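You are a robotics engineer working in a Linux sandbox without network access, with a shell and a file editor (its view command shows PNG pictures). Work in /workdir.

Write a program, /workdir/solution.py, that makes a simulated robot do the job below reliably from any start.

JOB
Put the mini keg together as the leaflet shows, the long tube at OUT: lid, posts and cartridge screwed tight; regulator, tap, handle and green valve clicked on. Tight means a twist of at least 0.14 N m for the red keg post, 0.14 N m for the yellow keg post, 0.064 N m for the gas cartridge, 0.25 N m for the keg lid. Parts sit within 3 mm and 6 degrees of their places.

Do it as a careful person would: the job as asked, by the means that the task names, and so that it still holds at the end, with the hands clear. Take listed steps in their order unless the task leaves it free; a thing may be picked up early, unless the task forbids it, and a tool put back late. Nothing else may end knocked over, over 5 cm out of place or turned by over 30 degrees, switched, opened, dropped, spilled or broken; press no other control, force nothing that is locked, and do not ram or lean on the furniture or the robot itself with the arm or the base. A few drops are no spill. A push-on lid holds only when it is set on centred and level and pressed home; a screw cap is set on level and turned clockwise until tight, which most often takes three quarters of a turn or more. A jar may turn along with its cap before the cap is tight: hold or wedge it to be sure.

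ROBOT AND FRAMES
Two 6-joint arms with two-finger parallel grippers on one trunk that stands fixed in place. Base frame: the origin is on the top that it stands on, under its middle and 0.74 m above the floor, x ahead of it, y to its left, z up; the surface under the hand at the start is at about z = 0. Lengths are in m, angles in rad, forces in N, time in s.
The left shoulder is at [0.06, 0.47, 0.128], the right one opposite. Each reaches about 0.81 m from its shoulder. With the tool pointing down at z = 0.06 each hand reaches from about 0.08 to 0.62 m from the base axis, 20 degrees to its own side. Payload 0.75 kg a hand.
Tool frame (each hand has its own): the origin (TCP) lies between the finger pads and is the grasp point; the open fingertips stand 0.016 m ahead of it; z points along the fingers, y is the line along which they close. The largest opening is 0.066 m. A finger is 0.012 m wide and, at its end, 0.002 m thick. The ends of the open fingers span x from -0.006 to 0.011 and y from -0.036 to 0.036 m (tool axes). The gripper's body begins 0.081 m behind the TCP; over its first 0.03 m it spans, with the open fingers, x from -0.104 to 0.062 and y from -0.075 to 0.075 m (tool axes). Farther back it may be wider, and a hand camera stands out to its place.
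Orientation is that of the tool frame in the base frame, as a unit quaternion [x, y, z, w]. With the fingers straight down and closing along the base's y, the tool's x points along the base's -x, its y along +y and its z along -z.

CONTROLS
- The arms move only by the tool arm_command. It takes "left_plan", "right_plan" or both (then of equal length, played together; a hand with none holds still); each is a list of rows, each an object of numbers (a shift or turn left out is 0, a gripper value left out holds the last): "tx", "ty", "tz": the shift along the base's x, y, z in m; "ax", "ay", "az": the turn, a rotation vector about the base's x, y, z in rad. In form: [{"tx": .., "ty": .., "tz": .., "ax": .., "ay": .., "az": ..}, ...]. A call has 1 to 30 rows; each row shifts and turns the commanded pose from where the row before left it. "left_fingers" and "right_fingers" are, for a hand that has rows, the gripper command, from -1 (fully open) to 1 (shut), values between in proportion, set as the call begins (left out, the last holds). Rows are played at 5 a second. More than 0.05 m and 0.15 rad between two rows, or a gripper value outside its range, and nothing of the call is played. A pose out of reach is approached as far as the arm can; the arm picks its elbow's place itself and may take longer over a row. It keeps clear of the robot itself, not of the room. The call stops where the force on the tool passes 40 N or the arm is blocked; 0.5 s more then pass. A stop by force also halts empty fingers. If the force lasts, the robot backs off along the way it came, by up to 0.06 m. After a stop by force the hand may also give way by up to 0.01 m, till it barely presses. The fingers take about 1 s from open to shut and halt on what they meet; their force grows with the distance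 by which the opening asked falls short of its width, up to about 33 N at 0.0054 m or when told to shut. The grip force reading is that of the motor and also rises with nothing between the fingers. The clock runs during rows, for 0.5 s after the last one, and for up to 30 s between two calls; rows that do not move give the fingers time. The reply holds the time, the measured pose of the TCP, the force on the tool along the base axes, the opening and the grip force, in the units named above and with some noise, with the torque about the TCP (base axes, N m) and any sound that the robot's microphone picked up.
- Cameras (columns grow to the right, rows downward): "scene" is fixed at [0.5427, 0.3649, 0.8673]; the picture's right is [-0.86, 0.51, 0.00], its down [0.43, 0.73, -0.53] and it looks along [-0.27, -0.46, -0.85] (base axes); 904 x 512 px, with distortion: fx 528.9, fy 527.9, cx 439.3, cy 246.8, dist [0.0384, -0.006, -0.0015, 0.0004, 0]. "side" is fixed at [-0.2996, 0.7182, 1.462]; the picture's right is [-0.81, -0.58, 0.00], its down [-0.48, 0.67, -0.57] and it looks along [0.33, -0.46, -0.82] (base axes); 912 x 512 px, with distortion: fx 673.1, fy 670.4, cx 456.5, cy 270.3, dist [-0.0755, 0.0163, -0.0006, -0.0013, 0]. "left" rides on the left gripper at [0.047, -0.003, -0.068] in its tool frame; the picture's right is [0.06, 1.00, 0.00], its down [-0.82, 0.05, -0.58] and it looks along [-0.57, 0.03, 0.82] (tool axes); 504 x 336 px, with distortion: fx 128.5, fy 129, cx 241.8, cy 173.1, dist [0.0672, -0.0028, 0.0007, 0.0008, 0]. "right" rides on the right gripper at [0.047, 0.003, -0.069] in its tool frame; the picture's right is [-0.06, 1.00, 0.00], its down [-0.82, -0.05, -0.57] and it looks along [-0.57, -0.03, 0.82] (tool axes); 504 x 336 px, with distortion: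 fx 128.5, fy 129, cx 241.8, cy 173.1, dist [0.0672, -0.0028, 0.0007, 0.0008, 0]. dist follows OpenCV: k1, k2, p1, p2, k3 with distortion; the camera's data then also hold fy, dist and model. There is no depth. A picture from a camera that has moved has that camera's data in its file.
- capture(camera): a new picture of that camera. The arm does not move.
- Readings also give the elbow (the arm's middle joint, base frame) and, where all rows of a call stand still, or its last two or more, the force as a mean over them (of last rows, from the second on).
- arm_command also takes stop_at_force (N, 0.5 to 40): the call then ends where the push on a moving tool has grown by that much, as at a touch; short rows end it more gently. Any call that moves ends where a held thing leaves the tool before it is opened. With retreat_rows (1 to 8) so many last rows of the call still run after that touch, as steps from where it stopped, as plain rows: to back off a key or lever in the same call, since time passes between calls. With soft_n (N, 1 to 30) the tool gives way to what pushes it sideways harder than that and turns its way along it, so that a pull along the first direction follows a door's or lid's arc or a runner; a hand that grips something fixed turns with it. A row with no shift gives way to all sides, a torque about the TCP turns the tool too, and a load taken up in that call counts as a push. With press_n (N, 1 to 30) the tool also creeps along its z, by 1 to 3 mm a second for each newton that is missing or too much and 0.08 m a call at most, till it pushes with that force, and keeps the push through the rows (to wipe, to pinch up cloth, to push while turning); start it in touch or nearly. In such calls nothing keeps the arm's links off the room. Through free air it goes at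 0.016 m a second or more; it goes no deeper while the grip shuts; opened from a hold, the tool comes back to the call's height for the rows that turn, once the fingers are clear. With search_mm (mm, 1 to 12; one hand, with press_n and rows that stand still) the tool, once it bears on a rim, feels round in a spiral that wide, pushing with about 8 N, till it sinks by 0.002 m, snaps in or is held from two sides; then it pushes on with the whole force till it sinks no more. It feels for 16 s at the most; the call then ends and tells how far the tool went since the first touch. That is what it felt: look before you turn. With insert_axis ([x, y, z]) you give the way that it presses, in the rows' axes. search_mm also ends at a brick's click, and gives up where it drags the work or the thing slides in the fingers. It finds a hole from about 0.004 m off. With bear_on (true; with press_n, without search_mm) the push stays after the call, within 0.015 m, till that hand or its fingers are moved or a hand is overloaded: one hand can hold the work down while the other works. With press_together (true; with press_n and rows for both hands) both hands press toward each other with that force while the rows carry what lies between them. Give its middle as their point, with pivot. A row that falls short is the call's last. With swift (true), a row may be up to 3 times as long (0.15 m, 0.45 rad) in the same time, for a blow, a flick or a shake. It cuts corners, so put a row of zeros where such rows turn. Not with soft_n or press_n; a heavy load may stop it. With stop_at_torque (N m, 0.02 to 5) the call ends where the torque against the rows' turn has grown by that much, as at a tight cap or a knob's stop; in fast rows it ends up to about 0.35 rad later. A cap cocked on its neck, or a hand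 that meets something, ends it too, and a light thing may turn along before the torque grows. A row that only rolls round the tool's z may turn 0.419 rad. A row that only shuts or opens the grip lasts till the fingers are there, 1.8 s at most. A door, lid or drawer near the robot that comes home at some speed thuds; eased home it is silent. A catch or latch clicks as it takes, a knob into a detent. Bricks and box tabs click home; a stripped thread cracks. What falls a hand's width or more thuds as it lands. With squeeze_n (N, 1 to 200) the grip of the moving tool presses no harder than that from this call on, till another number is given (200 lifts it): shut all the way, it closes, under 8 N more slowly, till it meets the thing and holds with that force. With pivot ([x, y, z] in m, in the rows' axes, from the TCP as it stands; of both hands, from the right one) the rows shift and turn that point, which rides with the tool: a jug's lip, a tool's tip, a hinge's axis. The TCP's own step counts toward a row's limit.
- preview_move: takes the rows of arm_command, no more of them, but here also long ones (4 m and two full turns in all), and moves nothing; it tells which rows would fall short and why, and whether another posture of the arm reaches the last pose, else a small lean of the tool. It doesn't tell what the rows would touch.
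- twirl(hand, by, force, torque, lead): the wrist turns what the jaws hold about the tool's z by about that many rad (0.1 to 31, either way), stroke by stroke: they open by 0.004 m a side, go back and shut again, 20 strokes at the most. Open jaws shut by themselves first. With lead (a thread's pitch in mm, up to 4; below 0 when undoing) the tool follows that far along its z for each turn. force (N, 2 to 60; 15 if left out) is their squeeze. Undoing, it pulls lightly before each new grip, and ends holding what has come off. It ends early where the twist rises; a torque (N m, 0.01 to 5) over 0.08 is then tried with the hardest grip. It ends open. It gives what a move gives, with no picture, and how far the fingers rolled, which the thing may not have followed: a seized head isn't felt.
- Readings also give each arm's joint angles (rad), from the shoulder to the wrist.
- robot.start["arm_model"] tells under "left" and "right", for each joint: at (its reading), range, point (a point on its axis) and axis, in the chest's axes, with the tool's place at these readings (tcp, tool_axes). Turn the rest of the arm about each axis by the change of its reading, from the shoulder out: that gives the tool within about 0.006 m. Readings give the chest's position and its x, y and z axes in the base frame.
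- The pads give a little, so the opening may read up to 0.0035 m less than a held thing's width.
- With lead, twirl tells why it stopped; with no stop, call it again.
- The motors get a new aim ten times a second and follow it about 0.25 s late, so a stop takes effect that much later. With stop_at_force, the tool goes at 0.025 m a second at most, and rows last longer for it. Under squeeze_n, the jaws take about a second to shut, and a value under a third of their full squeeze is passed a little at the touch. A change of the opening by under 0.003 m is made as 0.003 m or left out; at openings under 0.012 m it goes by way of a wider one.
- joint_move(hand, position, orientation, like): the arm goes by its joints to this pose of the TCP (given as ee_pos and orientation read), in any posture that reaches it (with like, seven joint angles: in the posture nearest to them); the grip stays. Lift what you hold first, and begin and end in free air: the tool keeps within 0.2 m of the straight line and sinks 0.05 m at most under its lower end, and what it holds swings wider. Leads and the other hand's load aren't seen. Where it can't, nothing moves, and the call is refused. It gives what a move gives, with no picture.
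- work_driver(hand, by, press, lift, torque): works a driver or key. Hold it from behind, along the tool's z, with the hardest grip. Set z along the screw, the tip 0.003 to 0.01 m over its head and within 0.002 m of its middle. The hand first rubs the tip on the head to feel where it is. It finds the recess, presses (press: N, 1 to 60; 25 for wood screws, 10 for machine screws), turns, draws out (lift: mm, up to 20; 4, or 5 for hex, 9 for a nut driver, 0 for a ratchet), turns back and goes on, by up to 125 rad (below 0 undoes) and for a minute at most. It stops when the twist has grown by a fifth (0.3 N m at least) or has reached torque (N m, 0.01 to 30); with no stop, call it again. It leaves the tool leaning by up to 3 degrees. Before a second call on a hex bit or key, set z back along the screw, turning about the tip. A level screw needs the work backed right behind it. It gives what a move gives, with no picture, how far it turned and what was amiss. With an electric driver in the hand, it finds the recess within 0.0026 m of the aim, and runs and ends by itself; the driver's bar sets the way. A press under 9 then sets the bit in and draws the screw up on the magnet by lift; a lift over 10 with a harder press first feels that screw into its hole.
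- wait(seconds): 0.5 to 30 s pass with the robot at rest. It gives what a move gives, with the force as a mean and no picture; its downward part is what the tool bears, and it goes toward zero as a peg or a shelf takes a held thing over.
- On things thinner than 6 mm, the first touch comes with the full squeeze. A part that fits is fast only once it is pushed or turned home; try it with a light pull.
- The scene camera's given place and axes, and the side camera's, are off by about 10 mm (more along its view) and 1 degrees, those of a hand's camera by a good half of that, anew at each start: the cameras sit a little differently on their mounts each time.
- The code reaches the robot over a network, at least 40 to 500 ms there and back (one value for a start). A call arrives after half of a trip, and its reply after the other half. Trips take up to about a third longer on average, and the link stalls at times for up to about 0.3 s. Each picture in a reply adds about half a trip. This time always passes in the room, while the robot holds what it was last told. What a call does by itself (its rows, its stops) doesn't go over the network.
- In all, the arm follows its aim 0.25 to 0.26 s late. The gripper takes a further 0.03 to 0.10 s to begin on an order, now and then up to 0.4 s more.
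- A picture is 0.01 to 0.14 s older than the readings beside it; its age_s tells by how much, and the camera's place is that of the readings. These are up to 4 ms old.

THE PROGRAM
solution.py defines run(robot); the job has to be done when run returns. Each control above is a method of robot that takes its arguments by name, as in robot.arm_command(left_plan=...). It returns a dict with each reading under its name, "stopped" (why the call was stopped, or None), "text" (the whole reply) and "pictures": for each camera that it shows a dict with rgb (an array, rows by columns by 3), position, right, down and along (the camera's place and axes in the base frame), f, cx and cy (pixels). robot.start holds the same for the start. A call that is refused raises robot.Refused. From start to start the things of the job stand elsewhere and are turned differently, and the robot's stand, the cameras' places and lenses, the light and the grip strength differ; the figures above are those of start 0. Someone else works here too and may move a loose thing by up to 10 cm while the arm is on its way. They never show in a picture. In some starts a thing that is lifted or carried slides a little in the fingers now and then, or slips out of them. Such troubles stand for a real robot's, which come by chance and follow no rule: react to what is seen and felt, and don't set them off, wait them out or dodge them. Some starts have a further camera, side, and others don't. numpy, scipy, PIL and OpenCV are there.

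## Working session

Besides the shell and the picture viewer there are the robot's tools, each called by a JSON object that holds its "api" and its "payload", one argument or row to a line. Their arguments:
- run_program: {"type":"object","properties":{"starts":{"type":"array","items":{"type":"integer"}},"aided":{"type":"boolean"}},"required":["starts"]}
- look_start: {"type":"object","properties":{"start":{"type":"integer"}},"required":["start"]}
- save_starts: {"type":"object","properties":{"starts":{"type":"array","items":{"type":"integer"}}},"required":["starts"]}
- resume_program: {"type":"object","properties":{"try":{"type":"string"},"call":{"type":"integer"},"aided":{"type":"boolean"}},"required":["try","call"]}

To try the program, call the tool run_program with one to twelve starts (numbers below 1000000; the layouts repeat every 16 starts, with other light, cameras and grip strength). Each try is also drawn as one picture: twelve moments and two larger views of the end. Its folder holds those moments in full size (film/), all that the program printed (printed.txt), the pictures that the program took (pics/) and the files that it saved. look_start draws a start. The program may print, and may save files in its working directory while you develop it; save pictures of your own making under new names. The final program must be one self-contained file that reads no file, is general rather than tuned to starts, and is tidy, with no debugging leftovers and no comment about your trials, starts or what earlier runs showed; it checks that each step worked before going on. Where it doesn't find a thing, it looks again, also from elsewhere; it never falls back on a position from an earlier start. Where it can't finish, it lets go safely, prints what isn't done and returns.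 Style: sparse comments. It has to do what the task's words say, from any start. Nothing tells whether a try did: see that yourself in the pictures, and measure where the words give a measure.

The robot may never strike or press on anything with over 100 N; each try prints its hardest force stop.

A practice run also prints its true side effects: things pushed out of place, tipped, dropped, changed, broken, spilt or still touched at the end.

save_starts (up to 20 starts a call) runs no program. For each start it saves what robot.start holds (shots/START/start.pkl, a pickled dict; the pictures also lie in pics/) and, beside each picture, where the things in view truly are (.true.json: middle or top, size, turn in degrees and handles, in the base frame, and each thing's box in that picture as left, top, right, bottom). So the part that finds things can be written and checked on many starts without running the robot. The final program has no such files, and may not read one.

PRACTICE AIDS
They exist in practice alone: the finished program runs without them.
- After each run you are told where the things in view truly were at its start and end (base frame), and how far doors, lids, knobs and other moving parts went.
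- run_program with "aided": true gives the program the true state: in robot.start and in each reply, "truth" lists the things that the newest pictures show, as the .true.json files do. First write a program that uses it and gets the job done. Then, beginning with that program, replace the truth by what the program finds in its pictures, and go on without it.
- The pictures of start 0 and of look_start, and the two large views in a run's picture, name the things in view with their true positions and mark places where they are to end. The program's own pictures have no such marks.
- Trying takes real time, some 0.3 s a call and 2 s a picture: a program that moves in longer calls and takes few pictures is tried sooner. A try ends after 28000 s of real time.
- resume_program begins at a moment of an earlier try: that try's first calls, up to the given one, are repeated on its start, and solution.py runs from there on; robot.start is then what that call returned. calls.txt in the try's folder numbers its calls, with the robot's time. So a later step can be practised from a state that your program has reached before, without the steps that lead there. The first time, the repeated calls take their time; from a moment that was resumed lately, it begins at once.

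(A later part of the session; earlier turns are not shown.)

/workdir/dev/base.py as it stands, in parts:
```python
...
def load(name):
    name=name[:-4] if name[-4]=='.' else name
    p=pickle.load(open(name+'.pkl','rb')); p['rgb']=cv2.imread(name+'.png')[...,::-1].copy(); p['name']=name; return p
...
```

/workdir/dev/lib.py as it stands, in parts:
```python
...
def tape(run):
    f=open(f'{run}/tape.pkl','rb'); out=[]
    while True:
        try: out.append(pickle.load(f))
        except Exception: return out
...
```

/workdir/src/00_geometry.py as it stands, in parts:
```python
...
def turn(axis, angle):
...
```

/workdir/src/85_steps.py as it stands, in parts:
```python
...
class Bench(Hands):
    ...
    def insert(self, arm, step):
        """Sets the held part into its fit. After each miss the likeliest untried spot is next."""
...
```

View /workdir/tmp/a.png

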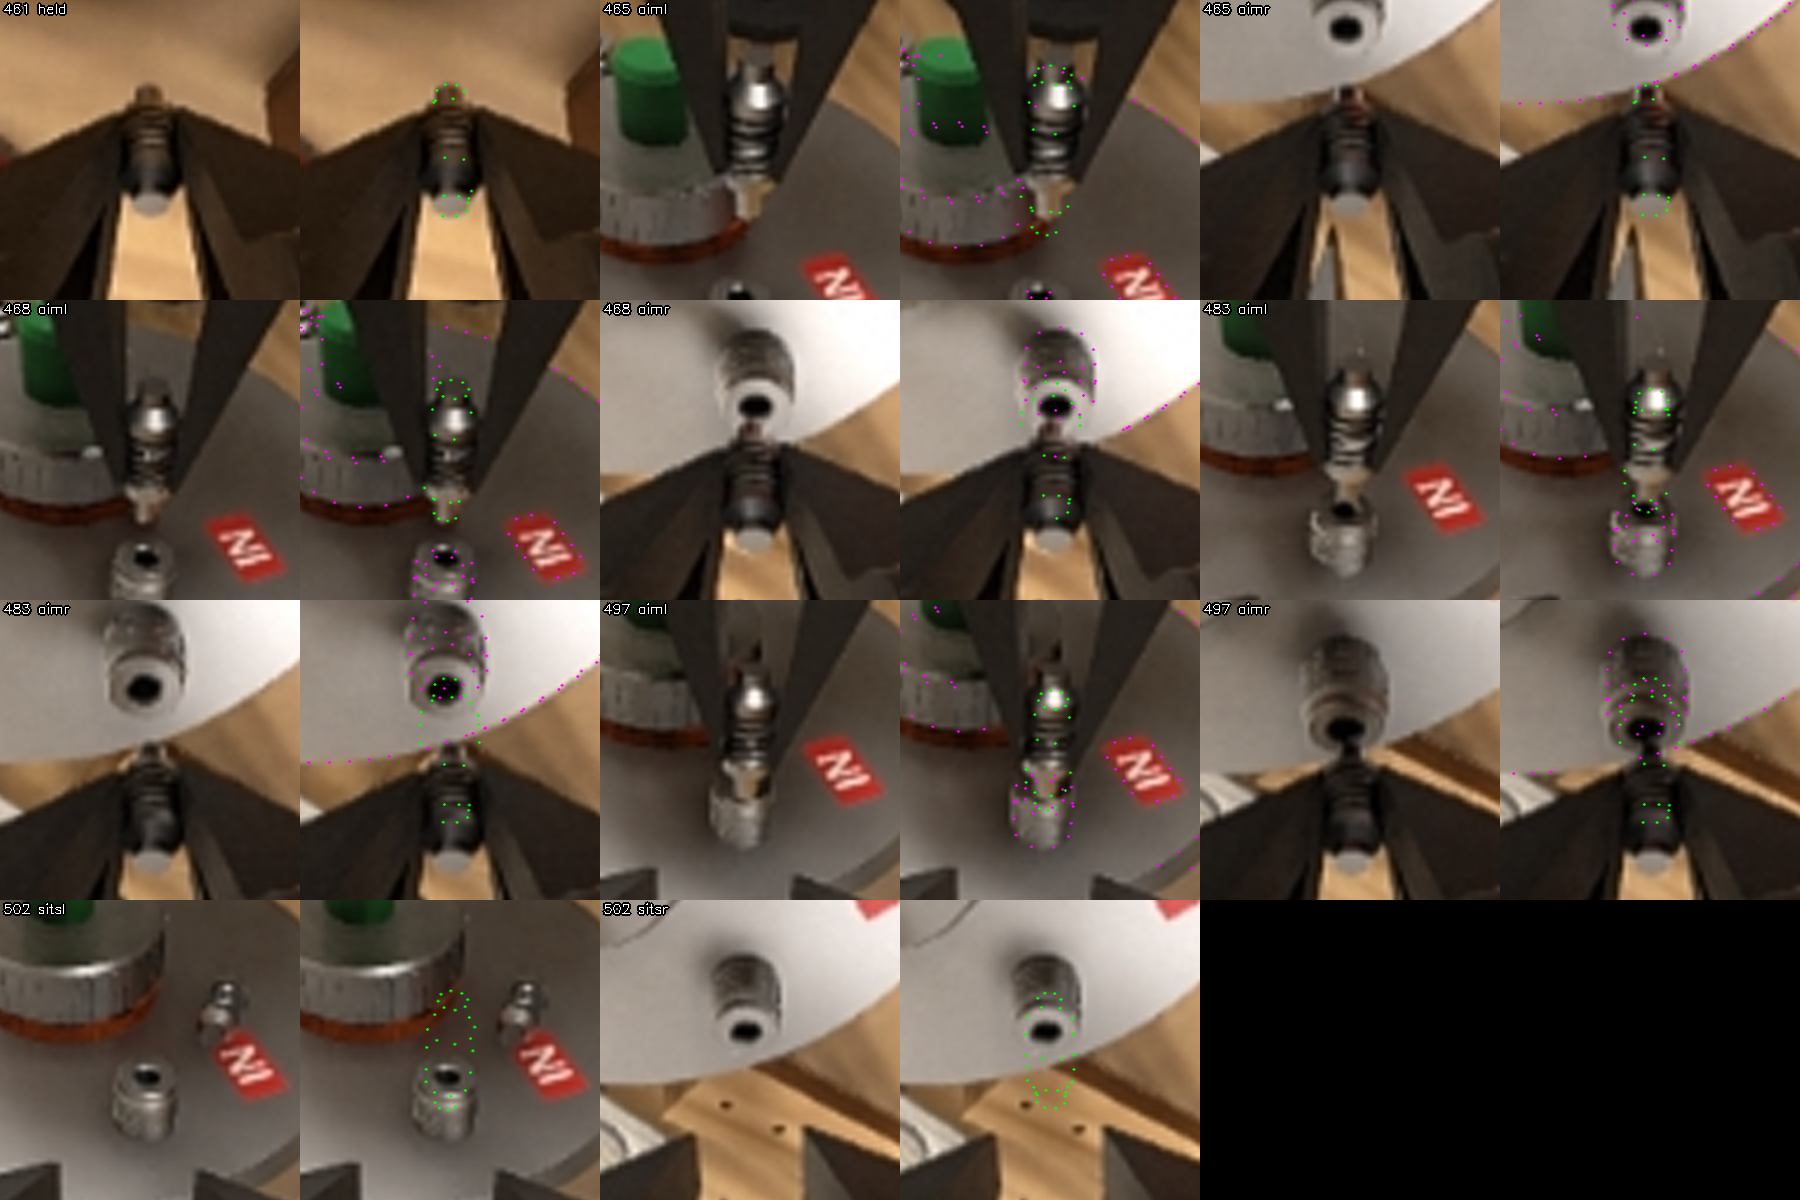

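```bash
cd /workdir && cat > tmp/l1.py <<'E'
import re,sys,glob
for f in sorted(glob.glob('/workdir/runs/'+sys.argv[1]+'*/log.txt')):
    kind=None
    for l in open(f):
        if '====' in l: kind=' '.join(l.split('====')[1].split('cost')[0].split()[:-1])
        m=re.match(r'\s*(\d+) load (\d) ([\d.-]+) \[(.*?)\] slid ([\d.-]+) \[(.*?)\]',l)
        if m:
            n,c,a,va,b,vb=m.groups(); va=[float(x) for x in va.split()]; vb=[float(x) for x in vb.split()]
            big=max(abs(va[0]),abs(va[2]))>1.5 or abs(va[4])>70
            if kind!='poppet' and (float(b)>float(a)+(0.08 if c=='2' else .2) or big): print(f[14:25],kind,n,c,a,[va[0],va[2],va[4]],'SLID' if float(b)>float(a)+(0.08 if c=='2' else .2) else '',b,[vb[0],vb[2],vb[4]])
E
python tmp/l1.py 047; cat src/10_vision.py
```

```text
047_start60 gasket 193 2 0.58 [-0.1, -1.7, 7.9]  0.59 [-0.1, -1.8, 7.7]
047_start60 gasket 209 2 0.58 [-0.0, -1.8, 13.2]  0.60 [-0.2, -2.2, 12.4]
047_start60 green valve 405 2 0.77 [-0.0, -2.7, 26.9]  0.77 [0.0, -2.8, 36.8]
047_start60 yellow post 812 2 0.62 [-0.2, -0.0, 74.8]  0.65 [-0.2, 0.1, 97.0]
047_start60 regulator 917 1 0.46 [-0.8, 2.2, -9.6]  0.52 [-1.8, 3.7, -17.9]
047_start60 regulator 920 1 0.53 [-1.2, 1.6, -11.3]  0.54 [-1.4, 2.0, -16.3]
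047_start60 tap 995 1 0.04 [-0.4, -0.2, -0.2] SLID 0.34 [-1.6, -2.6, -22.2]
047_start60 tap 1000 2 0.16 [0.8, 1.5, 3.7] SLID 0.37 [0.5, -4.9, -3.2]
047_start60 tap 1029 2 0.50 [0.3, -0.6, 80.4]  0.50 [0.5, -0.8, 91.0]
047_start60 handle 1196 2 0.55 [0.3, -0.0, 78.1]  0.56 [0.4, -0.1, 81.9]
047_start61 lid 231 2 0.45 [0.5, -1.7, -5.8]  0.45 [0.6, -2.5, -38.6]
047_start61 lid 234 2 0.42 [0.1, -1.7, 9.6]  0.43 [0.4, -1.7, -1.2]
047_start61 lid 246 2 0.51 [-0.1, -2.2, 12.8]  0.51 [-0.1, -2.2, 14.1]
047_start61 green valve 348 2 0.60 [-0.4, -1.7, 43.7] SLID 0.73 [-0.4, -1.7, 60.4]
047_start61 long tube 438 2 0.70 [-0.9, -1.9, -60.1]  0.71 [-0.3, -3.3, -57.9]
047_start61 red post 605 2 0.65 [0.2, -0.2, 73.4]  0.64 [0.3, -0.1, 90.1]
047_start61 yellow post 719 2 0.52 [0.6, -1.4, 24.5] SLID 0.65 [1.5, -2.8, 53.0]
047_start61 regulator 864 1 0.57 [-0.8, 1.9, -12.4]  0.60 [-1.2, 2.8, -22.8]
047_start61 regulator 867 1 0.41 [0.1, 1.7, -1.6]  0.48 [-0.5, 6.4, -34.9]
047_start61 tap 922 1 0.61 [2.0, 1.0, -8.0]  0.62 [2.1, 1.0, -11.8]
047_start61 tap 996 2 0.13 [-0.6, 0.9, -2.5] SLID 0.28 [2.3, -6.0, 32.5]
047_start61 cartridge 1046 2 0.69 [0.9, -1.8, 2.2]  0.70 [1.0, -1.9, 0.0]
047_start61 cartridge 1061 2 0.70 [0.7, -1.6, 4.2]  0.70 [1.2, -1.7, 13.8]
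047_start61 cartridge 1076 2 0.54 [0.5, -1.2, 70.4]  0.57 [1.9, -2.8, 1.6]
047_start62 short tube 484 2 0.27 [-0.9, -0.3, 30.1] SLID 0.49 [0.8, -3.2, 53.2]
047_start62 yellow post 1050 2 0.48 [0.3, 0.8, 41.6] SLID 0.57 [0.3, 1.7, 57.3]
047_start62 tap 1265 2 0.14 [0.3, -1.8, 25.4] SLID 0.26 [-1.7, -4.0, -135.2]
047_start62 tap 1281 2 0.24 [-0.8, 0.8, 3.3] SLID 0.37 [-2.7, 4.1, 22.5]
047_start63 lid 323 2 0.49 [-0.7, 0.1, -71.2]  0.50 [-0.6, 0.1, -73.7]
047_start63 green valve 488 2 0.40 [0.1, -1.8, 7.6] SLID 0.56 [0.3, -2.1, -23.3]
047_start63 short tube 529 2 0.49 [0.3, -1.2, 42.2] SLID 0.59 [0.8, -2.3, 15.8]
047_start63 red post 736 1 0.46 [0.3, -0.1, 7.3] SLID 0.67 [2.7, -2.6, 87.6]
047_start63 regulator 979 1 0.50 [-0.8, 1.7, -13.6]  0.52 [-1.1, 2.3, -25.0]
047_start63 tap 1048 2 0.19 [-1.8, -0.1, -17.4]  0.27 [-1.1, -3.5, -88.2]
047_start63 tap 1051 2 0.27 [0.7, -2.7, 28.6]  0.32 [1.7, -3.4, 50.6]
047_start63 tap 1065 2 0.31 [-1.7, -0.5, -27.6]  0.30 [-2.0, -1.5, -84.8]
047_start63 handle 1231 2 0.59 [-0.4, 1.8, 16.2]  0.60 [-0.5, 1.9, 18.0]
047_start63 handle 1234 2 0.64 [-0.4, 1.8, 11.3]  0.63 [-0.4, 1.8, 12.2]
# ---------------------------------------------------------------- pictures and edge models

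class Picture:
    def __init__(self, data):
        self.rgb = data['rgb']
        self.size = np.array(self.rgb.shape[1::-1])
        self.focal = np.array([data['f'], data.get('fy', data['f'])])
        self.centre = np.array([data['cx'], data['cy']])
        self.dist = data.get('dist', np.zeros(5))
        u, _, v = np.linalg.svd(np.array([data['right'], data['down'], data['along']]).T)
        self.pose = frame(u @ v, data['position'])
        self.free = np.ones(self.rgb.shape[:2], np.uint8)
        self.hands, self.loads = [], []

    @property
    def eye(self):
        return self.pose[:3, 3]

    def pixels(self, Q):
        z = np.maximum(Q[..., 2], 1e-4)
        x, y = np.clip(Q[..., 0] / z, -2.6, 2.6), np.clip(Q[..., 1] / z, -2.6, 2.6)
        k1, k2, p1, p2, k3 = self.dist
        r = x * x + y * y
        u = x * k + 2 * p1 * x * y + p2 * (r + 2 * x * x)
        v = y * k + 2 * p2 * x * y + p1 * (r + 2 * y * y)
        return np.stack([u, v], -1) * self.focal + self.centre

    def project(self, P):
        return self.pixels((P - self.eye) @ self.pose[:3, :3])

    def rays(self, uv):
        Q = np.ones(np.shape(uv)[:-1] + (3,))
        Q[..., :2] = (uv - self.centre) / self.focal
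        for _ in range(20):
            Q[..., :2] += 0.7 * (uv - self.pixels(Q)) / self.focal
        return unit(Q @ self.pose[:3, :3].T)

    def on_level(self, uv, z):
        d = self.rays(uv)
        return self.eye + d * ((z - self.eye[2]) / np.minimum(d[..., 2], -1e-3))[..., None]

    def shows(self, uv):
        inside = ((uv > 3) & (uv < self.size - 4)).all(-1)
        return inside & (sample(self.free, uv, cv2.INTER_NEAREST) > 0)

    @functools.lru_cache(8)
    def gradient(self):
        """Slopes of brightness and colour, along u and along v."""
        r, g, b = cv2.split(cv2.GaussianBlur(self.rgb.astype(np.float32), (0, 0), 0.6))
        F = cv2.merge([(r + g + b) / 120, (r - b) / 40, (2 * g - r - b) / 60])
        return cv2.Scharr(F, -1, 1, 0) / 32, cv2.Scharr(F, -1, 0, 1) / 32

    @functools.lru_cache(24)
    def tint(self):
        """Per pixel: log brightness, redness and yellowness, each against the table's wood."""
        r, g, b = cv2.split(np.log(cv2.GaussianBlur(self.rgb.astype(np.float32), (0, 0), 0.5) + 12))
        image = cv2.merge([(r + g + b) / 3, r - g, g - b])
        uv = self.project(grid(np.arange(0.05, 0.6, 0.01), np.arange(-0.6, 0.33, 0.01), [0]))
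        wood = sample(image, uv[self.shows(uv)])
        wood = wood[wood[:, 1] + wood[:, 2] > 0.3]
        return image - np.float32(np.median(wood, 0) if len(wood) > 50 else [4.9, 0.28, 0.4])

    def slope(self, uv, normal, sign=0):
        """Strength of an edge across normal; with sign, only of one that brightens that way."""
        du, dv = (sample(g, uv) for g in self.gradient())
        across = du * normal[..., :1] + dv * normal[..., 1:]
        along = du * normal[..., 1:] - dv * normal[..., :1]
        strength = np.maximum(norm(across) - 0.7 * norm(along), 0)
        return strength * (sign * across[..., 0] >= 0)


def sample(image, uv, mode=cv2.INTER_LINEAR):
    flat = np.asarray(uv, np.float32).reshape(-1, 2)
    count = len(flat)
    flat = np.resize(flat, (count // 512 + 1, 512, 2))
    out = cv2.remap(image, flat, None, mode, borderMode=cv2.BORDER_REPLICATE)
    return out.reshape((-1,) + image.shape[2:])[:count].reshape(np.shape(uv)[:-1] + image.shape[2:])


class Lathe:
    """A body of revolution. Its profile (r, z in mm) runs up the outside and down any bore.

    The rims listed in soft only show against the background."""

    def __init__(self, profile, colour=None, place=np.eye(4), soft=()):
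        self.v = np.array(profile, float) * MM
        self.place, self.colour, self.soft = place, colour, soft
        self.d = np.diff(self.v, axis=0)
        self.n = unit(self.d[:, ::-1] * [1, -1])
        self.middle = carry(place, [0, 0, self.v[:, 1].mean()])

    def outline(self, eye, step):
        """Points, with their tangents, on the rims and contours that face the eye."""
        c = carry(inverse(self.place), eye)
        rho, phi = np.hypot(c[0], c[1]), np.arctan2(c[1], c[0])
        limit = (self.n * self.v[:-1]).sum(1) - self.n[:, 1] * c[2]
        points, tangents = [np.zeros((0, 3))], [np.zeros((0, 3))]
        for i in np.flatnonzero(self.v[:, 0]):
            way = ring(1, int(np.clip(2 * np.pi * self.v[i, 0] / step, 8, 120)))
            a, b = max(i - 1, 0), min(i, len(self.n) - 1)
            fa, fb = (self.n[k, 0] * (way @ c) > limit[k] for k in (a, b))
            convex = self.n[a, 0] * self.n[b, 1] >= self.n[a, 1] * self.n[b, 0]
            way = way[(fa ^ fb) & convex if i in self.soft else fa | fb if convex else fa & fb]
            points.append(way * self.v[i, 0] + UP * self.v[i, 1])
            tangents.append(way[:, [1, 0, 2]] * [-1, 1, 0])
        for i in range(len(self.n)):
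            count = int(norm(self.d[i]) / step + 0.3)
            if not count or abs(limit[i]) >= self.n[i, 0] * rho:
                continue
            rz = self.v[i] + self.d[i] * (np.arange(count)[:, None] + 0.5) / count
            for a in phi + np.array([1, -1]) * np.arccos(limit[i] / (self.n[i, 0] * rho)):
                plane = np.array([[np.cos(a), np.sin(a), 0], UP])
                points.append(rz @ plane)
                tangents.append(np.tile(unit(self.d[i]) @ plane, (count, 1)))
        return carry(self.place, np.vstack(points)), np.vstack(tangents) @ self.place[:3, :3].T

    def surface(self, step):
        """Evenly spread points of the outer faces, with their normals."""
        points, normals = [], []
        for v, d, n in zip(self.v, self.d, self.n):
            count = int(norm(d) / step) + 1 if n[0] > -0.1 else 0
            for r, z in v + d * (np.arange(count)[:, None] + 0.5) / max(count, 1):
                way = ring(1, int(2 * np.pi * r * norm(d) / count / step ** 2) + 2)
                points.append(way * r + UP * z)
                normals.append(way * n[0] + UP * n[1])
        return carry(self.place, np.vstack(points)), np.vstack(normals) @ self.place[:3, :3].T

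    def corners(self, count=12):
        return carry(self.place, np.vstack([ring(r, count, z) for r, z in self.v if r > 0]))

    def hit(self, eye, rays):
        """How far each ray gets before it meets the body."""
        c, d = carry(inverse(self.place), eye), rays @ self.place[:3, :3]
        (r0, z0), (dr, dz) = self.v[:-1].T, self.d.T
        flat = np.abs(dz) < 1e-7
        k = np.where(flat, 0, dr / np.where(flat, 1, dz))
        dd, cd, cc = (d[:, :2] ** 2).sum(1)[:, None], (d[:, :2] @ c[:2])[:, None], c[:2] @ c[:2]
        e, g = r0 + k * (c[2] - z0), k * d[:, 2:]
        with np.errstate(all='ignore'):
            t = (z0 - c[2]) / d[:, 2:]
            u = (np.sqrt(cc + 2 * t * cd + t * t * dd) - r0) / dr
            best = np.where(flat & (t > 0) & (u >= 0) & (u <= 1), t, np.inf)
            A, B = dd - g * g, cd - e * g
            root = np.sqrt(B * B - A * (cc - e * e))
            for t in ((-B - root) / A, (-B + root) / A):
                u = (c[2] + t * d[:, 2:] - z0) / dz
                best = np.where(~flat & (t > 0) & (u >= 0) & (u <= 1) & (t < best), t, best)
        return best.min(1)


class Lines:
    """Straight edges between corners (mm); they hide nothing."""

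    def __init__(self, corners, closed=True):
        self.v = np.array(list(corners) + list(corners[:1] if closed else []), float) * MM
        self.middle = self.v.mean(0)

    def outline(self, eye, step):
        points, tangents = [], []
        for a, b in zip(self.v, self.v[1:]):
            count = int(np.clip(norm(b - a) / step, 2, 40))
            points.append(a + (b - a) * np.arange(1, count + 1)[:, None] / (count + 1))
            tangents.append(np.tile(unit(b - a), (count, 1)))
        return np.vstack(points), np.vstack(tangents)

    def hit(self, eye, rays):
        return np.full(len(rays), np.inf)


class Hull:
    """The convex body round some points, grown by a margin."""

    def __init__(self, points, margin=0.):
        planes = np.unique(ConvexHull(points).equations.round(6), axis=0)
        self.normals, self.offsets = planes[:, :3], margin - planes[:, 3]

    def hit(self, eye, rays):
        slope = rays @ self.normals.T
        with np.errstate(all='ignore'):
            t = (self.offsets - self.normals @ eye) / slope
        near, far = np.where(slope < 0, t, -np.inf).max(1), np.where(slope >= 0, t, np.inf).min(1)
        return np.where((near < far) & (near > 0), near, np.inf)


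class Block(Hull):
    """A box that stands on z = 0 (sizes in mm); the edges of its top are what shows."""

    def __init__(self, x, y, z):
        super().__init__(grid([-x / 2, x / 2], [-y / 2, y / 2], [0, z]) * MM)
        top = rectangle(0, 0, z, x / 2, y / 2)
        self.middle, self.outline = top.middle, top.outline


def rectangle(x, y, z, half_x, half_y):
    return Lines([(x + a * half_x, y + b * half_y, z) for a, b in ((-1, -1), (1, -1), (1, 1), (-1, 1))])


def hidden(eye, points, blockers):
    """Which points lie behind one of the (bodies, pose) pairs."""
    out = np.zeros(len(points), bool)
    for bodies, T in blockers:
        back = inverse(T)
        origin = carry(back, eye)
        way = carry(back, points) - origin
        for body in bodies:
            out |= body.hit(origin, unit(way)) < norm(way) - 0.6 * MM
    return out


def edge_points(picture, bodies, T, blockers=(), spacing=2.5):
    """The edges of bodies at pose T that the picture can show: points and tangents."""
    eye = carry(inverse(T), picture.eye)
    found = [b.outline(eye, spacing * max(norm(eye - b.middle), 0.03) / picture.focal[0])
             for b in bodies]
    P = carry(T, np.vstack([p for p, _ in found]))
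    t = np.vstack([t for _, t in found]) @ T[:3, :3].T
    keep = picture.shows(picture.project(P))
    P, t = P[keep], t[keep]
    keep = ~hidden(picture.eye, P, [(bodies, T), *blockers, *picture.hands])
    return P[keep], t[keep]


def edge_normals(picture, P, t):
    uv = picture.project(P)
    way = unit(picture.project(P + 1e-4 * t) - uv)
    return uv, way[..., ::-1] * [-1, 1]


def nearest_edges(picture, uv, normal, reach, sign=0):
    """For each point, the offset in pixels to the likeliest edge along its normal, and its strength."""
    s = span(reach + 0.5, 0.5)
    g = picture.slope(uv[:, None] + s[:, None] * normal[:, None], normal[:, None], sign)
    left, mid, right = g[:, :-2], g[:, 1:-1], g[:, 2:]
    peaks = np.where((mid >= left) & (mid > right), mid, 0)
    k = (np.sqrt(peaks) * np.exp(-(s[1:-1] / reach) ** 2)).argmax(1)
    at = np.arange(len(k)), k
    bend = np.minimum(left[at] - 2 * mid[at] + right[at], -1e-9)
    return s[k + 1] + 0.5 * np.clip(0.5 * (left[at] - right[at]) / bend, -0.5, 0.5), peaks[at]


class Match:
    """Model edges set against those of one picture, as a linear problem in the model's pose."""

    def __init__(self, picture, P, t, about, reach, sign=0):
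        self.uv, normal = edge_normals(picture, P, t)
        self.offset, strength = nearest_edges(picture, self.uv, normal, reach, sign)
        self.trust = np.clip(strength / 0.2, 0, 1) ** 2
        self.reach = reach
        pull = np.stack([((picture.project(P + 1e-5 * e) - self.uv) * normal).sum(1) / 1e-5
                         for e in np.eye(3)], 1)
        self.J = np.hstack([pull, np.cross(P - about, pull)])

    def equations(self, step, slack):
        """Normal equations; slack is how far the camera may be off its place (m, rad)."""
        miss = self.offset - self.J @ step
        weight = self.trust / (1 + (miss / (0.3 * self.reach)) ** 2)
        H, b = self.J.T @ (self.J * weight[:, None]), self.J.T @ (weight * self.offset)
        ease = np.linalg.inv(np.eye(6) + H * np.repeat(slack, 3) ** 2)
        return ease @ H, ease @ b

    def support(self, step):
        return self.trust * np.exp(-((self.offset - self.J @ step) / 0.8) ** 2)


class Fit:
    """A pose fitted to edges in one or more pictures.

    edges(picture, T) gives the model's edge points; doubt (6 deviations along axes) is how far
    the pose may stray from T while it turns about the model's point pivot."""

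    def __init__(self, pictures, edges, T, pivot, doubt, reaches=(4, 3, 2, 1.5), axes=np.eye(3),
                 slack=(0, 0), sign=0, start=None):
        basis = np.kron(np.eye(2), axes)
        prior = basis @ np.diag(1 / np.square(doubt)) @ basis.T
        self.pose = T if start is None else start
        for reach in reaches:
            about = carry(self.pose, pivot)
            matches = [Match(p, *edges(p, self.pose), about, reach, sign) for p in pictures]
            home, step = difference(self.pose, T, about), np.zeros(6)
            for _ in range(5):
                self.H, b = (sum(e) for e in zip(*(m.equations(step, slack) for m in matches)))
                step = np.linalg.solve(self.H + prior, b + prior @ home)
            self.pose = nudged(self.pose, step, about)
        self.about = carry(self.pose, pivot)
        self.alone = nudged(self.pose, np.linalg.solve(self.H + prior / 100, b - self.H @ step),
                            self.about)
        self.spread = np.sqrt(np.diag(np.linalg.inv(self.H + prior)))
        support = np.concatenate([m.support(step) for m in matches])
        self.count = len(support)
        self.score = support.sum() / (self.count + 5)


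def likeliest(pictures, edges, T, moves, count=3, sign=0):
    """Of the poses moves @ T, those that bring the most edges onto edges in the pictures."""
    score = np.zeros(len(moves))
    for picture in pictures:
        P, t = edges(picture, T)
        uv, normal = edge_normals(picture, carry(moves, P), t @ np.swapaxes(moves[:, :3, :3], 1, 2))
        score += (np.minimum(picture.slope(uv, normal, sign), 0.3) * picture.shows(uv)).sum(1)
    return moves[np.argsort(-score)[:count]] @ T
```

```bash
cd /workdir && cat > tmp/tr.py <<'E'
import sys; sys.path.insert(0,'/workdir/dev')
from lib import *
run=glob.glob('/workdir/runs/'+sys.argv[1]+'*')[0]; name=sys.argv[2]; rs=[tuple(map(int,a.split('-'))) for a in sys.argv[3:]]
f=open(run+'/tape.pkl','rb'); n=-1; last=None
while True:
    try: c,k,r=pickle.load(f)
    except Exception: break
    n+=1
    if c!='capture' or not any(a<=n<=b for a,b in rs) or not r.get('truth'): continue
    keg=[t for t in r['truth'] if t['name']=='mini keg']
    if keg: last=keg[0]
    for t in r['truth']:
        if name in t['name'] and last and t['centre'][2]>0.1:
            rel=turn(Z,-last['yaw']*DEG)@(np.array(t['centre'])-[*last['centre'][:2],0])
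            print(n,k['camera'][0],np.round(rel*1e3).astype(int),'tilt',t['tilt'],'L',np.round(np.array(r['left_ee_pos'])*1e3,1),'R',np.round(np.array(r['right_ee_pos'])*1e3,1))
E
python tmp/tr.py 047_start60 poppet 520-531 560-610 | grep " r "; python tmp/tr.py 047_start62 poppet 755-841 | grep " r " | grep -v "\[-75"; python tmp/tr.py 047_start63 poppet 625-640 665-680 | grep " l ";  cat src/40_arm.py
```

```text
# ---------------------------------------------------------------- moving

SAG = np.array([0., -2.2, -2., 0., 0., 0.]) * 1e-3
FRICTION = np.array([2., 1.3, 1.4, 2., 2., 2.]) * 1e-3
STIFFNESS = np.array([100., 250., 240., 75., 130., 40.])
FINE_SHARE = np.array([2., 1.5, 2.5, 12., 12., 12.]) * 1e-3
FINE_GAIN = np.array([1., 2., 1.2, 0.9, 0.9, 0.9])
ROW_SHIFT, ROW_TURN = 0.048, 0.145
JOINT_COST = np.array([2.5, 2.5, 2., 1., 1.2, 0.8])


def usable(q, spare=0.):
    with np.errstate(invalid='ignore'):
        inside = ((q > JOINT_LOW + spare) & (q < JOINT_HIGH - spare)).all(-1)
        return inside & (q[..., 4] < 1.94 + 0.11 * np.cos(q[..., 5]) - spare)


def effort(a, b):
    return norm((a - b) * JOINT_COST)


class Arm:
    def __init__(self, world, side):
        self.world, self.side = world, side
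        start = world.reading
        model = start['arm_model'][side]
        axes = np.array(model['axis'])
        self.signs = np.array([1, 1, 1, -1, 1, -1]) if axes[0, 2] < 0 else np.ones(6)
        self.signs[0] = np.sign(axes[0, 2])
        self.shoulder = np.round(np.add(model['point'][1], start['chest position']), 3)
        self.facing = -np.sign(self.shoulder[1]) * 0.7
        self.aim = self.nominal(self.angles(model['at']))
        self.told_mount = inverse(self.aim) @ Picture(start['pictures'][side]).pose
        self.seen_mount = self.told_mount
        self.errors = np.zeros(17)
        self.trim = np.zeros((2, 6))
        self.aim_known = False
        self.load = self.grip = self.plan = None

    def read(self, name):
        return np.array(self.world.reading[f'{self.side}_{name}'])

    def angles(self, reading):
        return np.delete(reading, 2) * self.signs

    @property
    def q(self):
        """The joint angles, sharpened by the finer reading of the tool's position."""
        q = self.angles(self.read('joint angles'))
        J = jacobian(q)[:3]
        miss = self.read('ee_pos') - self.nominal(q)[:3, 3]
        return q + J.T @ np.linalg.solve(J @ J.T + 0.02 * np.eye(3), miss)

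    @property
    def aim_angles(self):
        return unchain(frame(p=-self.shoulder) @ self.aim)

    @property
    def opening(self):
        return float(self.read('opening'))

    @property
    def pose(self):
        return self.tool(self.q)

    def nominal(self, q):
        return frame(p=self.shoulder) @ chain(q)[0]

    # errors: joint offsets (6), give under the arm's weight (2), base shift (3), camera mount (6)

    def bent(self, q, errors):
        give = np.zeros(np.shape(q))
        give[..., 1:3] = weight_moments(q) * errors[6:8]
        return errors[:6] + give

    def tool(self, q, errors=None):
        errors = self.errors if errors is None else errors
        return frame(p=self.shoulder + errors[8:11]) @ chain(q + self.bent(q, errors))[0]

    def mount(self, errors=None):
        return nudged(self.seen_mount, (self.errors if errors is None else errors)[11:], TIP)

    def solve(self, T):
        true = unchain(frame(p=-self.shoulder - self.errors[8:11]) @ T)
        return true - self.bent(true - self.errors[:6], self.errors)

    def reaches(self, q, spare=0.):
        return usable(q - self.facing * np.eye(6)[0], spare)

    def look(self):
        data = self.world.call('capture', camera=self.side)['pictures'][self.side]
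        picture = Picture(data)
        picture.arm, picture.q, picture.opening = self, self.q, self.opening
        self.place_camera(picture)
        mask_fingers(picture, picture.tool, picture.opening)
        other = self.world.other(self)
        picture.hands = [(hand_hulls(other.opening), other.pose)]
        picture.loads = [(arm.load.kind.bodies, arm.pose @ arm.grip) for arm in self.world.arms if arm.load]
        return picture

    def place_camera(self, picture):
        picture.tool = self.tool(picture.q)
        picture.pose = picture.tool @ self.mount()

    def lead(self, q, sense):
        """How far the motors' aim has to run ahead of joints that move this way."""
        loads = np.r_[1, weight_moments(q), 1, 1, 1]
        trim = (self.trim[0] * (1 - sense) + self.trim[1] * (1 + sense)) / 2
        return (SAG + FRICTION * sense) * loads + np.eye(6)[1] * 2e-3 * sense + trim

    def send(self, aims, opening=None, **options):
        """Plays tool frames as rows. Returns whether they ended at a stop that was asked for."""
        rows = []
        for T in aims:
            step = difference(self.aim, T, self.aim[:3, 3])
            count = int(max(norm(step[:3]) / ROW_SHIFT, norm(step[3:]) / ROW_TURN)) + 1
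            rows += [dict(zip(('tx', 'ty', 'tz', 'ax', 'ay', 'az'), (step / count).tolist()))] * count
            self.aim = T
        if opening is not None:
            options[f'{self.side}_fingers'] = float(np.clip(1 - 2 * opening / WIDE, -1, 1))
        for first in range(0, len(rows), 30):
            stopped = self.world.call('arm_command', **{f'{self.side}_plan': rows[first:first + 30]},
                                      **options)['stopped']
            if stopped:
                self.aim, self.aim_known = self.nominal(self.q), False
                if not any(words in stopped for words in ('torque grew', 'it sank', 'as was asked')):
                    raise Trouble(stopped)
                return True
        return False

    def follow(self, path, rest=1, learn=0., force=0., play=2e-3, **options):
        """Goes through joint angles, a row each, bearing down with a force.

        learn is the share of the final miss that later moves allow for."""
        behind, aims = self.q, []
        for q in path:
            behind = np.clip(behind, q - play, q + play)
            give = -force * jacobian(q, TIP)[2] / STIFFNESS if force else 0
            sense = np.clip((q - behind + give) / play, -1, 1)
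            aims.append(q + give + self.lead(q, sense))
        stopped = self.send(self.nominal(np.array(aims + aims[-1:] * rest)), **options)
        short = np.clip(path[-1] - self.q, -0.012, 0.012)
        self.trim += learn * short * np.array([(sense < -0.9) + 0.5 * (sense > 0.9),
                                               (sense > 0.9) + 0.5 * (sense < -0.9)])
        return stopped

    def line(self, start, goal, step=0.01, step_turn=0.08):
        """Tool frames along the straight way, without its start."""
        way = difference(start, goal, start[:3, 3])
        count = int(max(norm(way[:3]) / step, norm(way[3:]) / step_turn)) + 1
        return np.array([nudged(start, way * (k + 1) / count, start[:3, 3]) for k in range(count)])

    def slide(self, goal, step=0.008, **options):
        path = self.solve(self.line(self.pose, goal, step))
        if not self.reaches(path, -0.1).all():
            raise Trouble('out of reach')
        return self.follow(np.vstack([path[:-1], (path[-2:].mean(0) + path[-1]) / 2, path[-1]]), **options)

    def within_reach(self, T):
        """The frame T, if need be with the hand tipped toward the shoulder about the fingertips."""
        tip = carry(T, TIP)
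        axis = unit(np.cross(tip - self.shoulder, UP))
        tipped = [nudged(T, np.r_[0, 0, 0, axis * angle * DEG], tip) for angle in (0, 2, -2, 5, -5, 10, -10, 20)]
        return next((T for T in tipped if self.reaches(self.solve(T), -0.05)), T)

    def withdraw(self, distance):
        self.slide(self.within_reach(self.pose @ shift(z=-distance)), rest=2)

    def fix_aim(self):
        """Makes the pose that the robot holds known again. The hand has to be in free air."""
        q = self.q
        T = self.nominal(q + self.lead(q, 0))
        v = rotvec(T[:3, :3])
        quaternion = np.r_[unit(v) * np.sin(norm(v) / 2), np.cos(norm(v) / 2)]
        try:
            self.world.call('joint_move', hand=self.side, position=T[:3, 3].tolist(),
                            orientation=quaternion.tolist(), like=self.read('joint angles').tolist())
        except Trouble:
            return
        self.aim, self.aim_known = T, True

    def travel(self, goal, rest=1, opening=None):
        """Goes to joint angles on a way that clears everything known, slowly where it is close."""
        if not self.aim_known and self.room(self.q) > 0.025:
            self.fix_aim()
        stops, path = self.route(self.q, goal, max(opening or 0, self.opening)), []
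        for a, b in zip(stops, stops[1:]):
            q = np.linspace(a, b, int(effort(a, b) / 0.1) + 3)
            T = self.tool(q)
            steps = np.array([difference(A, B, A[:3, 3]) for A, B in zip(T, T[1:])])
            pace = np.clip(self.room(q[1:]) + 0.002, 0.01, 0.03 if self.load else 0.044)
            rows = np.r_[0, np.cumsum(np.maximum((norm(steps[:, :3]) + 0.06 * norm(steps[:, 3:])) / pace,
                                                 norm(steps[:, 3:]) / 0.135))]
            times = np.r_[np.linspace(0, rows[-1], int(rows[-1]) + 2)[1:-1], max(rows[-1] - 0.2, 0), rows[-1]]
            path += list(a + (b - a) * np.interp(times, rows, np.linspace(0, 1, len(q)))[:, None])
        self.trim *= 0.5
        self.follow(path, rest, opening=opening)
        if rest and np.abs(self.q - goal).max() > 0.018:
            self.aim_known = False

    def route(self, start, goal, opening):
        """The shortest clear way over raised and random stops, checked lazily."""
        ends, dice = np.array([start, goal]), self.world.dice
        at_ends = self.room(ends, opening) - 2.5 * MM
        T = self.tool(ends)
        backed = [shift(z=up) @ T @ shift(z=-back) for up in (0, 0.03, 0.08, 0.15) for back in (0, 0.05)]
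        nodes = self.solve(np.vstack(backed[1:]))
        for margin, count in ((0.025, 0), (0.025, 40), (0.02, 150), (0.012, 150), (0.005, 300)):

            def spare(q):
                need = np.minimum((at_ends + 1.6 * margin * effort(q[:, None], ends)).min(1), margin)
                return self.room(q, opening) - need

            def clear(a, b):
                return spare(np.linspace(a, b, int(effort(a, b) / 0.05) + 3)).min() >= 0

            if not count and clear(start, goal):
                return ends
            mixed = start + (goal - start) * np.clip(dice.uniform(-0.5, 1.5, (count, 1)), 0, 1)
            noise = (dice.normal(size=(count, 6)) - np.eye(6)[1]) * dice.uniform(0.03, 0.45, (count, 1))
            tried = np.vstack([nodes, mixed + noise])
            tried = tried[self.reaches(tried)]
            stops = shortest_way(np.vstack([ends, tried[spare(tried) > 0]]), clear) if len(tried) else None
            if stops is not None:
                return stops
        raise Trouble('no clear way')

    def balls(self, q, opening=None):
        """Centres and radii of balls that cover the hand, the load and the links."""
        hand = hand_balls(self.opening if opening is None else opening)
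        _, elbow, wrist = chain(q + self.bent(q, self.errors))
        links = [wrist + (elbow - wrist) * k / 6 for k in range(1, 7)] + [elbow * 0.8, elbow * 0.6]
        centres = [carry(self.tool(q), hand[:, :3]), np.stack(links, -2) + self.shoulder]
        return np.concatenate(centres, -2), np.r_[hand[:, 3], np.full(len(links), 0.04)]

    def room(self, q, opening=None, ignore=()):
        """The least distance from the arm, and from what it holds, to anything else."""
        centres, radii = self.balls(q, opening)
        if self.load:
            skin = carry(self.tool(q) @ self.grip, self.load.kind.skin)
            centres, radii = np.concatenate([centres, skin], -2), np.r_[radii, np.zeros(skin.shape[-2])]
        return self.world.room(centres, radii, self, (self.load, *ignore))

    def settle(self, goal, point, within=0.5 * MM, height=1 * MM, tries=5):
        """Brings a point of the tool to where goal puts it, mostly with the light wrist joints."""
        weight = 2.5 / np.array([within, within, height, 0.02, 0.02, 0.04])
        for left in range(tries, -1, -1):
            miss = difference(self.pose, goal, carry(self.pose, point))
            if not left or norm(miss[:2]) < within and (np.abs(miss * weight) < 2.5).all():
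                return miss
            J = jacobian(self.q, point) * weight[:, None]
            step = np.linalg.solve(J.T @ J + np.diag(1 / FINE_SHARE ** 2), J.T @ (weight * miss))
            self.send([self.nominal(self.aim_angles + step * FINE_GAIN)] * 2)

    def dip(self, point, height, force=None):
        """Takes a point of the tool to a height by the shoulder alone, which keeps it over its spot.

        With a force it pushes no harder than that; else the way has to be free."""
        for _ in range(8):
            q, aim = self.q, self.aim_angles
            lever = -jacobian(q, point)[2, 1]
            way = (carry(self.pose, point)[2] - height) / lever
            sense = np.sign(way)
            edge = q[1] + self.lead(q, sense)[1]
            most = max(force * lever / STIFFNESS[1], 0.01) if force else np.inf
            if abs(way) * lever < 0.8 * MM or force and (way < 0 or aim[1] - edge > 0.85 * most):
                break
            aim[1] = edge + min(way + sense * max(sense * (aim[1] - edge), 0), most)
            self.send([self.nominal(aim)] * 2)
            if not force and sense * (self.q[1] - q[1]) > 0.002:
                self.trim[int(sense > 0), 1] += 0.8 * (aim - self.q - self.lead(q, sense))[1]
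        return carry(self.pose, point)[2]

    def set_fingers(self, opening, squeeze=200.):
        self.send([self.aim], opening, squeeze_n=squeeze)

    def press(self, q, point, force):
        """Has a point of the tool, which is held up at q, press down with a force."""
        give = -force * jacobian(q, point)[2] / STIFFNESS
        self.send([self.nominal(q + give + self.lead(q, np.clip(give / 0.002, -1, 1)))] * 3)

    def feel_in(self, force):
        """Feels round for a hole and presses into it. Where none is found, a stop ends the push."""
        if not self.send([self.aim] * 3, press_n=force, search_mm=3, insert_axis=[0, 0, -1]):
            self.send([shift(z=-0.01) @ self.aim], stop_at_force=2)

    def relax(self):
        self.follow([self.q])


def shortest_way(nodes, clear):
    """From nodes[0] to nodes[1] over links that pass clear()."""
    cost = effort(nodes[:, None], nodes) + 0.5
    checked = set()
    for _ in range(150):
        total, came = cost[0].copy(), np.zeros(len(nodes), int)
        for _ in range(4):
            via = total[:, None] + cost
            better = via.min(0) < total
            came, total = np.where(better, via.argmin(0), came), np.minimum(total, via.min(0))
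        if not np.isfinite(total[1]):
            return None
        way = [1]
        while way[0]:
            way.insert(0, came[way[0]])
        for a, b in zip(way, way[1:]):
            if (a, b) not in checked and not clear(nodes[a], nodes[b]):
                cost[a, b] = cost[b, a] = np.inf
                break
            checked.add((a, b))
        else:
            return nodes[way]
    return None


class World:
    """The robot and everything that it knows of."""

    def __init__(self, robot):
        self.robot, self.reading = robot, robot.start
        self.dice, self.snaps = np.random.default_rng(0), 0
        self.arms = [Arm(self, side) for side in ('right', 'left')]
        fixtures = [drum(50, 0, 60), drum(32, 0, 1000), box((690, -900, 0), (900, 900, 900)),
                    box((-300, -900, 0), (900, -640, 900))]
        for arm in self.arms:
            foot = frame(p=arm.shoulder * [1, 1, 0])
            fixtures += [drum(112, 0, 22, foot), drum(65, 0, 150, foot)]
        self.things = [obstacle('stand and walls', *fixtures)]

    def call(self, control, **arguments):
        try:
            reply = getattr(self.robot, control)(**arguments)
        except self.robot.Refused as refusal:
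            raise Trouble(f'{control} was refused: {refusal}') from None
        if 'clock' in reply:
            self.reading = reply
        self.snaps += 'snap' in str(reply.get('heard'))
        if reply.get('heard'): note('HEARD', reply['heard'])
        return reply

    def other(self, arm):
        return self.arms[arm is self.arms[0]]

    def room(self, centres, radii, arm, ignore=()):
        least = np.minimum(centres[..., 2] - radii, 0.1)
        flat = centres.reshape(-1, 3)
        low, high = flat.min(0), flat.max(0)
        for thing in self.things:
            for solid in thing.kind.solids if thing not in ignore else ():
                middle = carry(thing.pose, solid.place[:3, 3])
                if norm(middle - np.clip(middle, low, high)) < norm(solid.half) + 0.08:
                    least = np.minimum(least, solid.distance(centres, thing.pose) - radii)
        others, sizes = self.other(arm).balls(self.other(arm).q)
        for centre, size in zip(others[::4], sizes[::4]):
            if self.other(arm) not in ignore and norm(centre - np.clip(centre, low, high)) < 0.2:
                least = np.minimum(least, norm(centres - centre) - radii - size - 0.04)
        return least.min(-1)Traceback (most recent call last):
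  File "/workdir/tmp/tr.py", line 15, in <module>
    print(n,k['camera'][0],np.round(rel*1e3).astype(int),'tilt',t['tilt'],'L',np.round(np.array(r['left_ee_pos'])*1e3,1),'R',np.round(np.array(r['right_ee_pos'])*1e3,1))
                                                                                                ~^^^^^^^^^^^^^^^
KeyError: 'left_ee_pos'
Traceback (most recent call last):
  File "/workdir/tmp/tr.py", line 15, in <module>
    print(n,k['camera'][0],np.round(rel*1e3).astype(int),'tilt',t['tilt'],'L',np.round(np.array(r['left_ee_pos'])*1e3,1),'R',np.round(np.array(r['right_ee_pos'])*1e3,1))
                                                                                                ~^^^^^^^^^^^^^^^
KeyError: 'left_ee_pos'
Traceback (most recent call last):
  File "/workdir/tmp/tr.py", line 15, in <module>
    print(n,k['camera'][0],np.round(rel*1e3).astype(int),'tilt',t['tilt'],'L',np.round(np.array(r['left_ee_pos'])*1e3,1),'R',np.round(np.array(r['right_ee_pos'])*1e3,1))
                                                                                                ~^^^^^^^^^^^^^^^
KeyError: 'left_ee_pos'
```

```bash
cd /workdir && cat > tmp/tr.py <<'E'
import sys; sys.path.insert(0,'/workdir/dev')
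from lib import *
run=glob.glob('/workdir/runs/'+sys.argv[1]+'*')[0]; name=sys.argv[2]; side=sys.argv[3]; rs=[tuple(map(int,a.split('-'))) for a in sys.argv[4:]]
f=open(run+'/tape.pkl','rb'); n=-1; last=None; R=None
while True:
    try: c,k,r=pickle.load(f)
    except Exception: break
    n+=1
    if 'clock' in r: R=r
    if c!='capture' or k['camera']!=side or not any(a<=n<=b for a,b in rs) or not r.get('truth'): continue
    keg=[t for t in r['truth'] if t['name']=='mini keg']
    if keg: last=keg[0]
    for t in r['truth']:
        if name in t['name'] and last and t['centre'][2]>0.1:
            rel=turn(Z,-last['yaw']*DEG)@(np.array(t['centre'])-[*last['centre'][:2],0])
            e=np.array(R[side+'_ee_pos'])*1e3
            print(n,np.round(rel*1e3).astype(int),'tilt',t['tilt'],'ee',np.round(e,1),'true-ee',np.round(np.array(t['centre'])*1e3-e,1))
E
python tmp/tr.py 047_start60 poppet right 515-531 560-610 | awk '$1<540 || $0!~/\[-58/' ; python tmp/tr.py 047_start62 poppet right 755-841  | grep -v "\[-75"; python tmp/tr.py 047_start63 poppet left 620-640 660-680
```

```text
518 [-58   0 154] tilt 0 ee [295.3 -22.3 170.5] true-ee [ -2.3  -0.7 -16.5]
521 [-55   1 146] tilt 2 ee [296.6 -25.6 161.7] true-ee [ -2.6  -0.4 -15.7]
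531 [-58   2 132] tilt 3 ee [297.4 -22.3 148.2] true-ee [ -2.4  -0.7 -16.2]
571 [ 57   1 143] tilt 3 ee [ 304.9 -137.6  153.6] true-ee [ -2.9  -0.4 -10.6]
585 [ 57   2 143] tilt 4 ee [ 306.2 -136.9  153.6] true-ee [ -3.2  -1.1 -10.6]
599 [ 58   0 142] tilt 4 ee [ 304.3 -137.8  153.4] true-ee [ -3.3  -1.2 -11.4]
610 [ 66  -4 139] tilt 6 ee [ 301.6 -145.3  149.4] true-ee [ -3.6  -1.7 -10.4]
757 [ 59   1 143] tilt 1 ee [ 351.4 -131.8  157. ] true-ee [  3.6   7.8 -14. ]
775 [ 57   0 141] tilt 1 ee [ 350.7 -130.3  155.4] true-ee [  3.3   8.3 -14.4]
791 [ 58   0 143] tilt 0 ee [ 350.5 -131.4  156.8] true-ee [  3.5   8.4 -13.8]
805 [ 59  -1 143] tilt 1 ee [ 350.3 -132.3  156.8] true-ee [  2.7   8.3 -13.8]
821 [ 58   0 142] tilt 0 ee [ 350.6 -131.   155.8] true-ee [  3.4   8.  -13.8]
835 [ 59   0 143] tilt 1 ee [ 350.8 -132.2  157. ] true-ee [  3.2   8.2 -14. ]
841 [ 58   0 132] tilt 1 ee [ 351.  -131.3  146.3] true-ee [  3.    8.3 -14.3]
621 [-59   2 157] tilt 1 ee [254.5 -12.4 167.8] true-ee [ -2.5  -2.6 -10.8]
624 [-57   2 146] tilt 2 ee [254.9 -15.  156.2] true-ee [ -2.9  -2.  -10.2]
639 [-56   2 132] tilt 4 ee [254.8 -15.8 142.1] true-ee [ -2.8  -2.2 -10.1]
662 [-58   1 132] tilt 0 ee [ 252.6 -124.3  166.7] true-ee [ -1.6 108.3 -34.7]
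662 [ 60   5 157] tilt 1 ee [ 252.6 -124.3  166.7] true-ee [-1.6 -9.7 -9.7]
665 [-58   1 132] tilt 0 ee [ 248.2 -120.3  154.6] true-ee [  2.8 104.3 -22.6]
665 [ 57   0 145] tilt 3 ee [ 248.2 -120.3  154.6] true-ee [ -2.2 -10.7  -9.6]
680 [-58   1 132] tilt 0 ee [ 249.1 -121.8  141.7] true-ee [  1.9 105.8  -9.7]
680 [ 59   1 132] tilt 3 ee [ 249.1 -121.8  141.7] true-ee [ -2.1 -11.2  -9.7]
```

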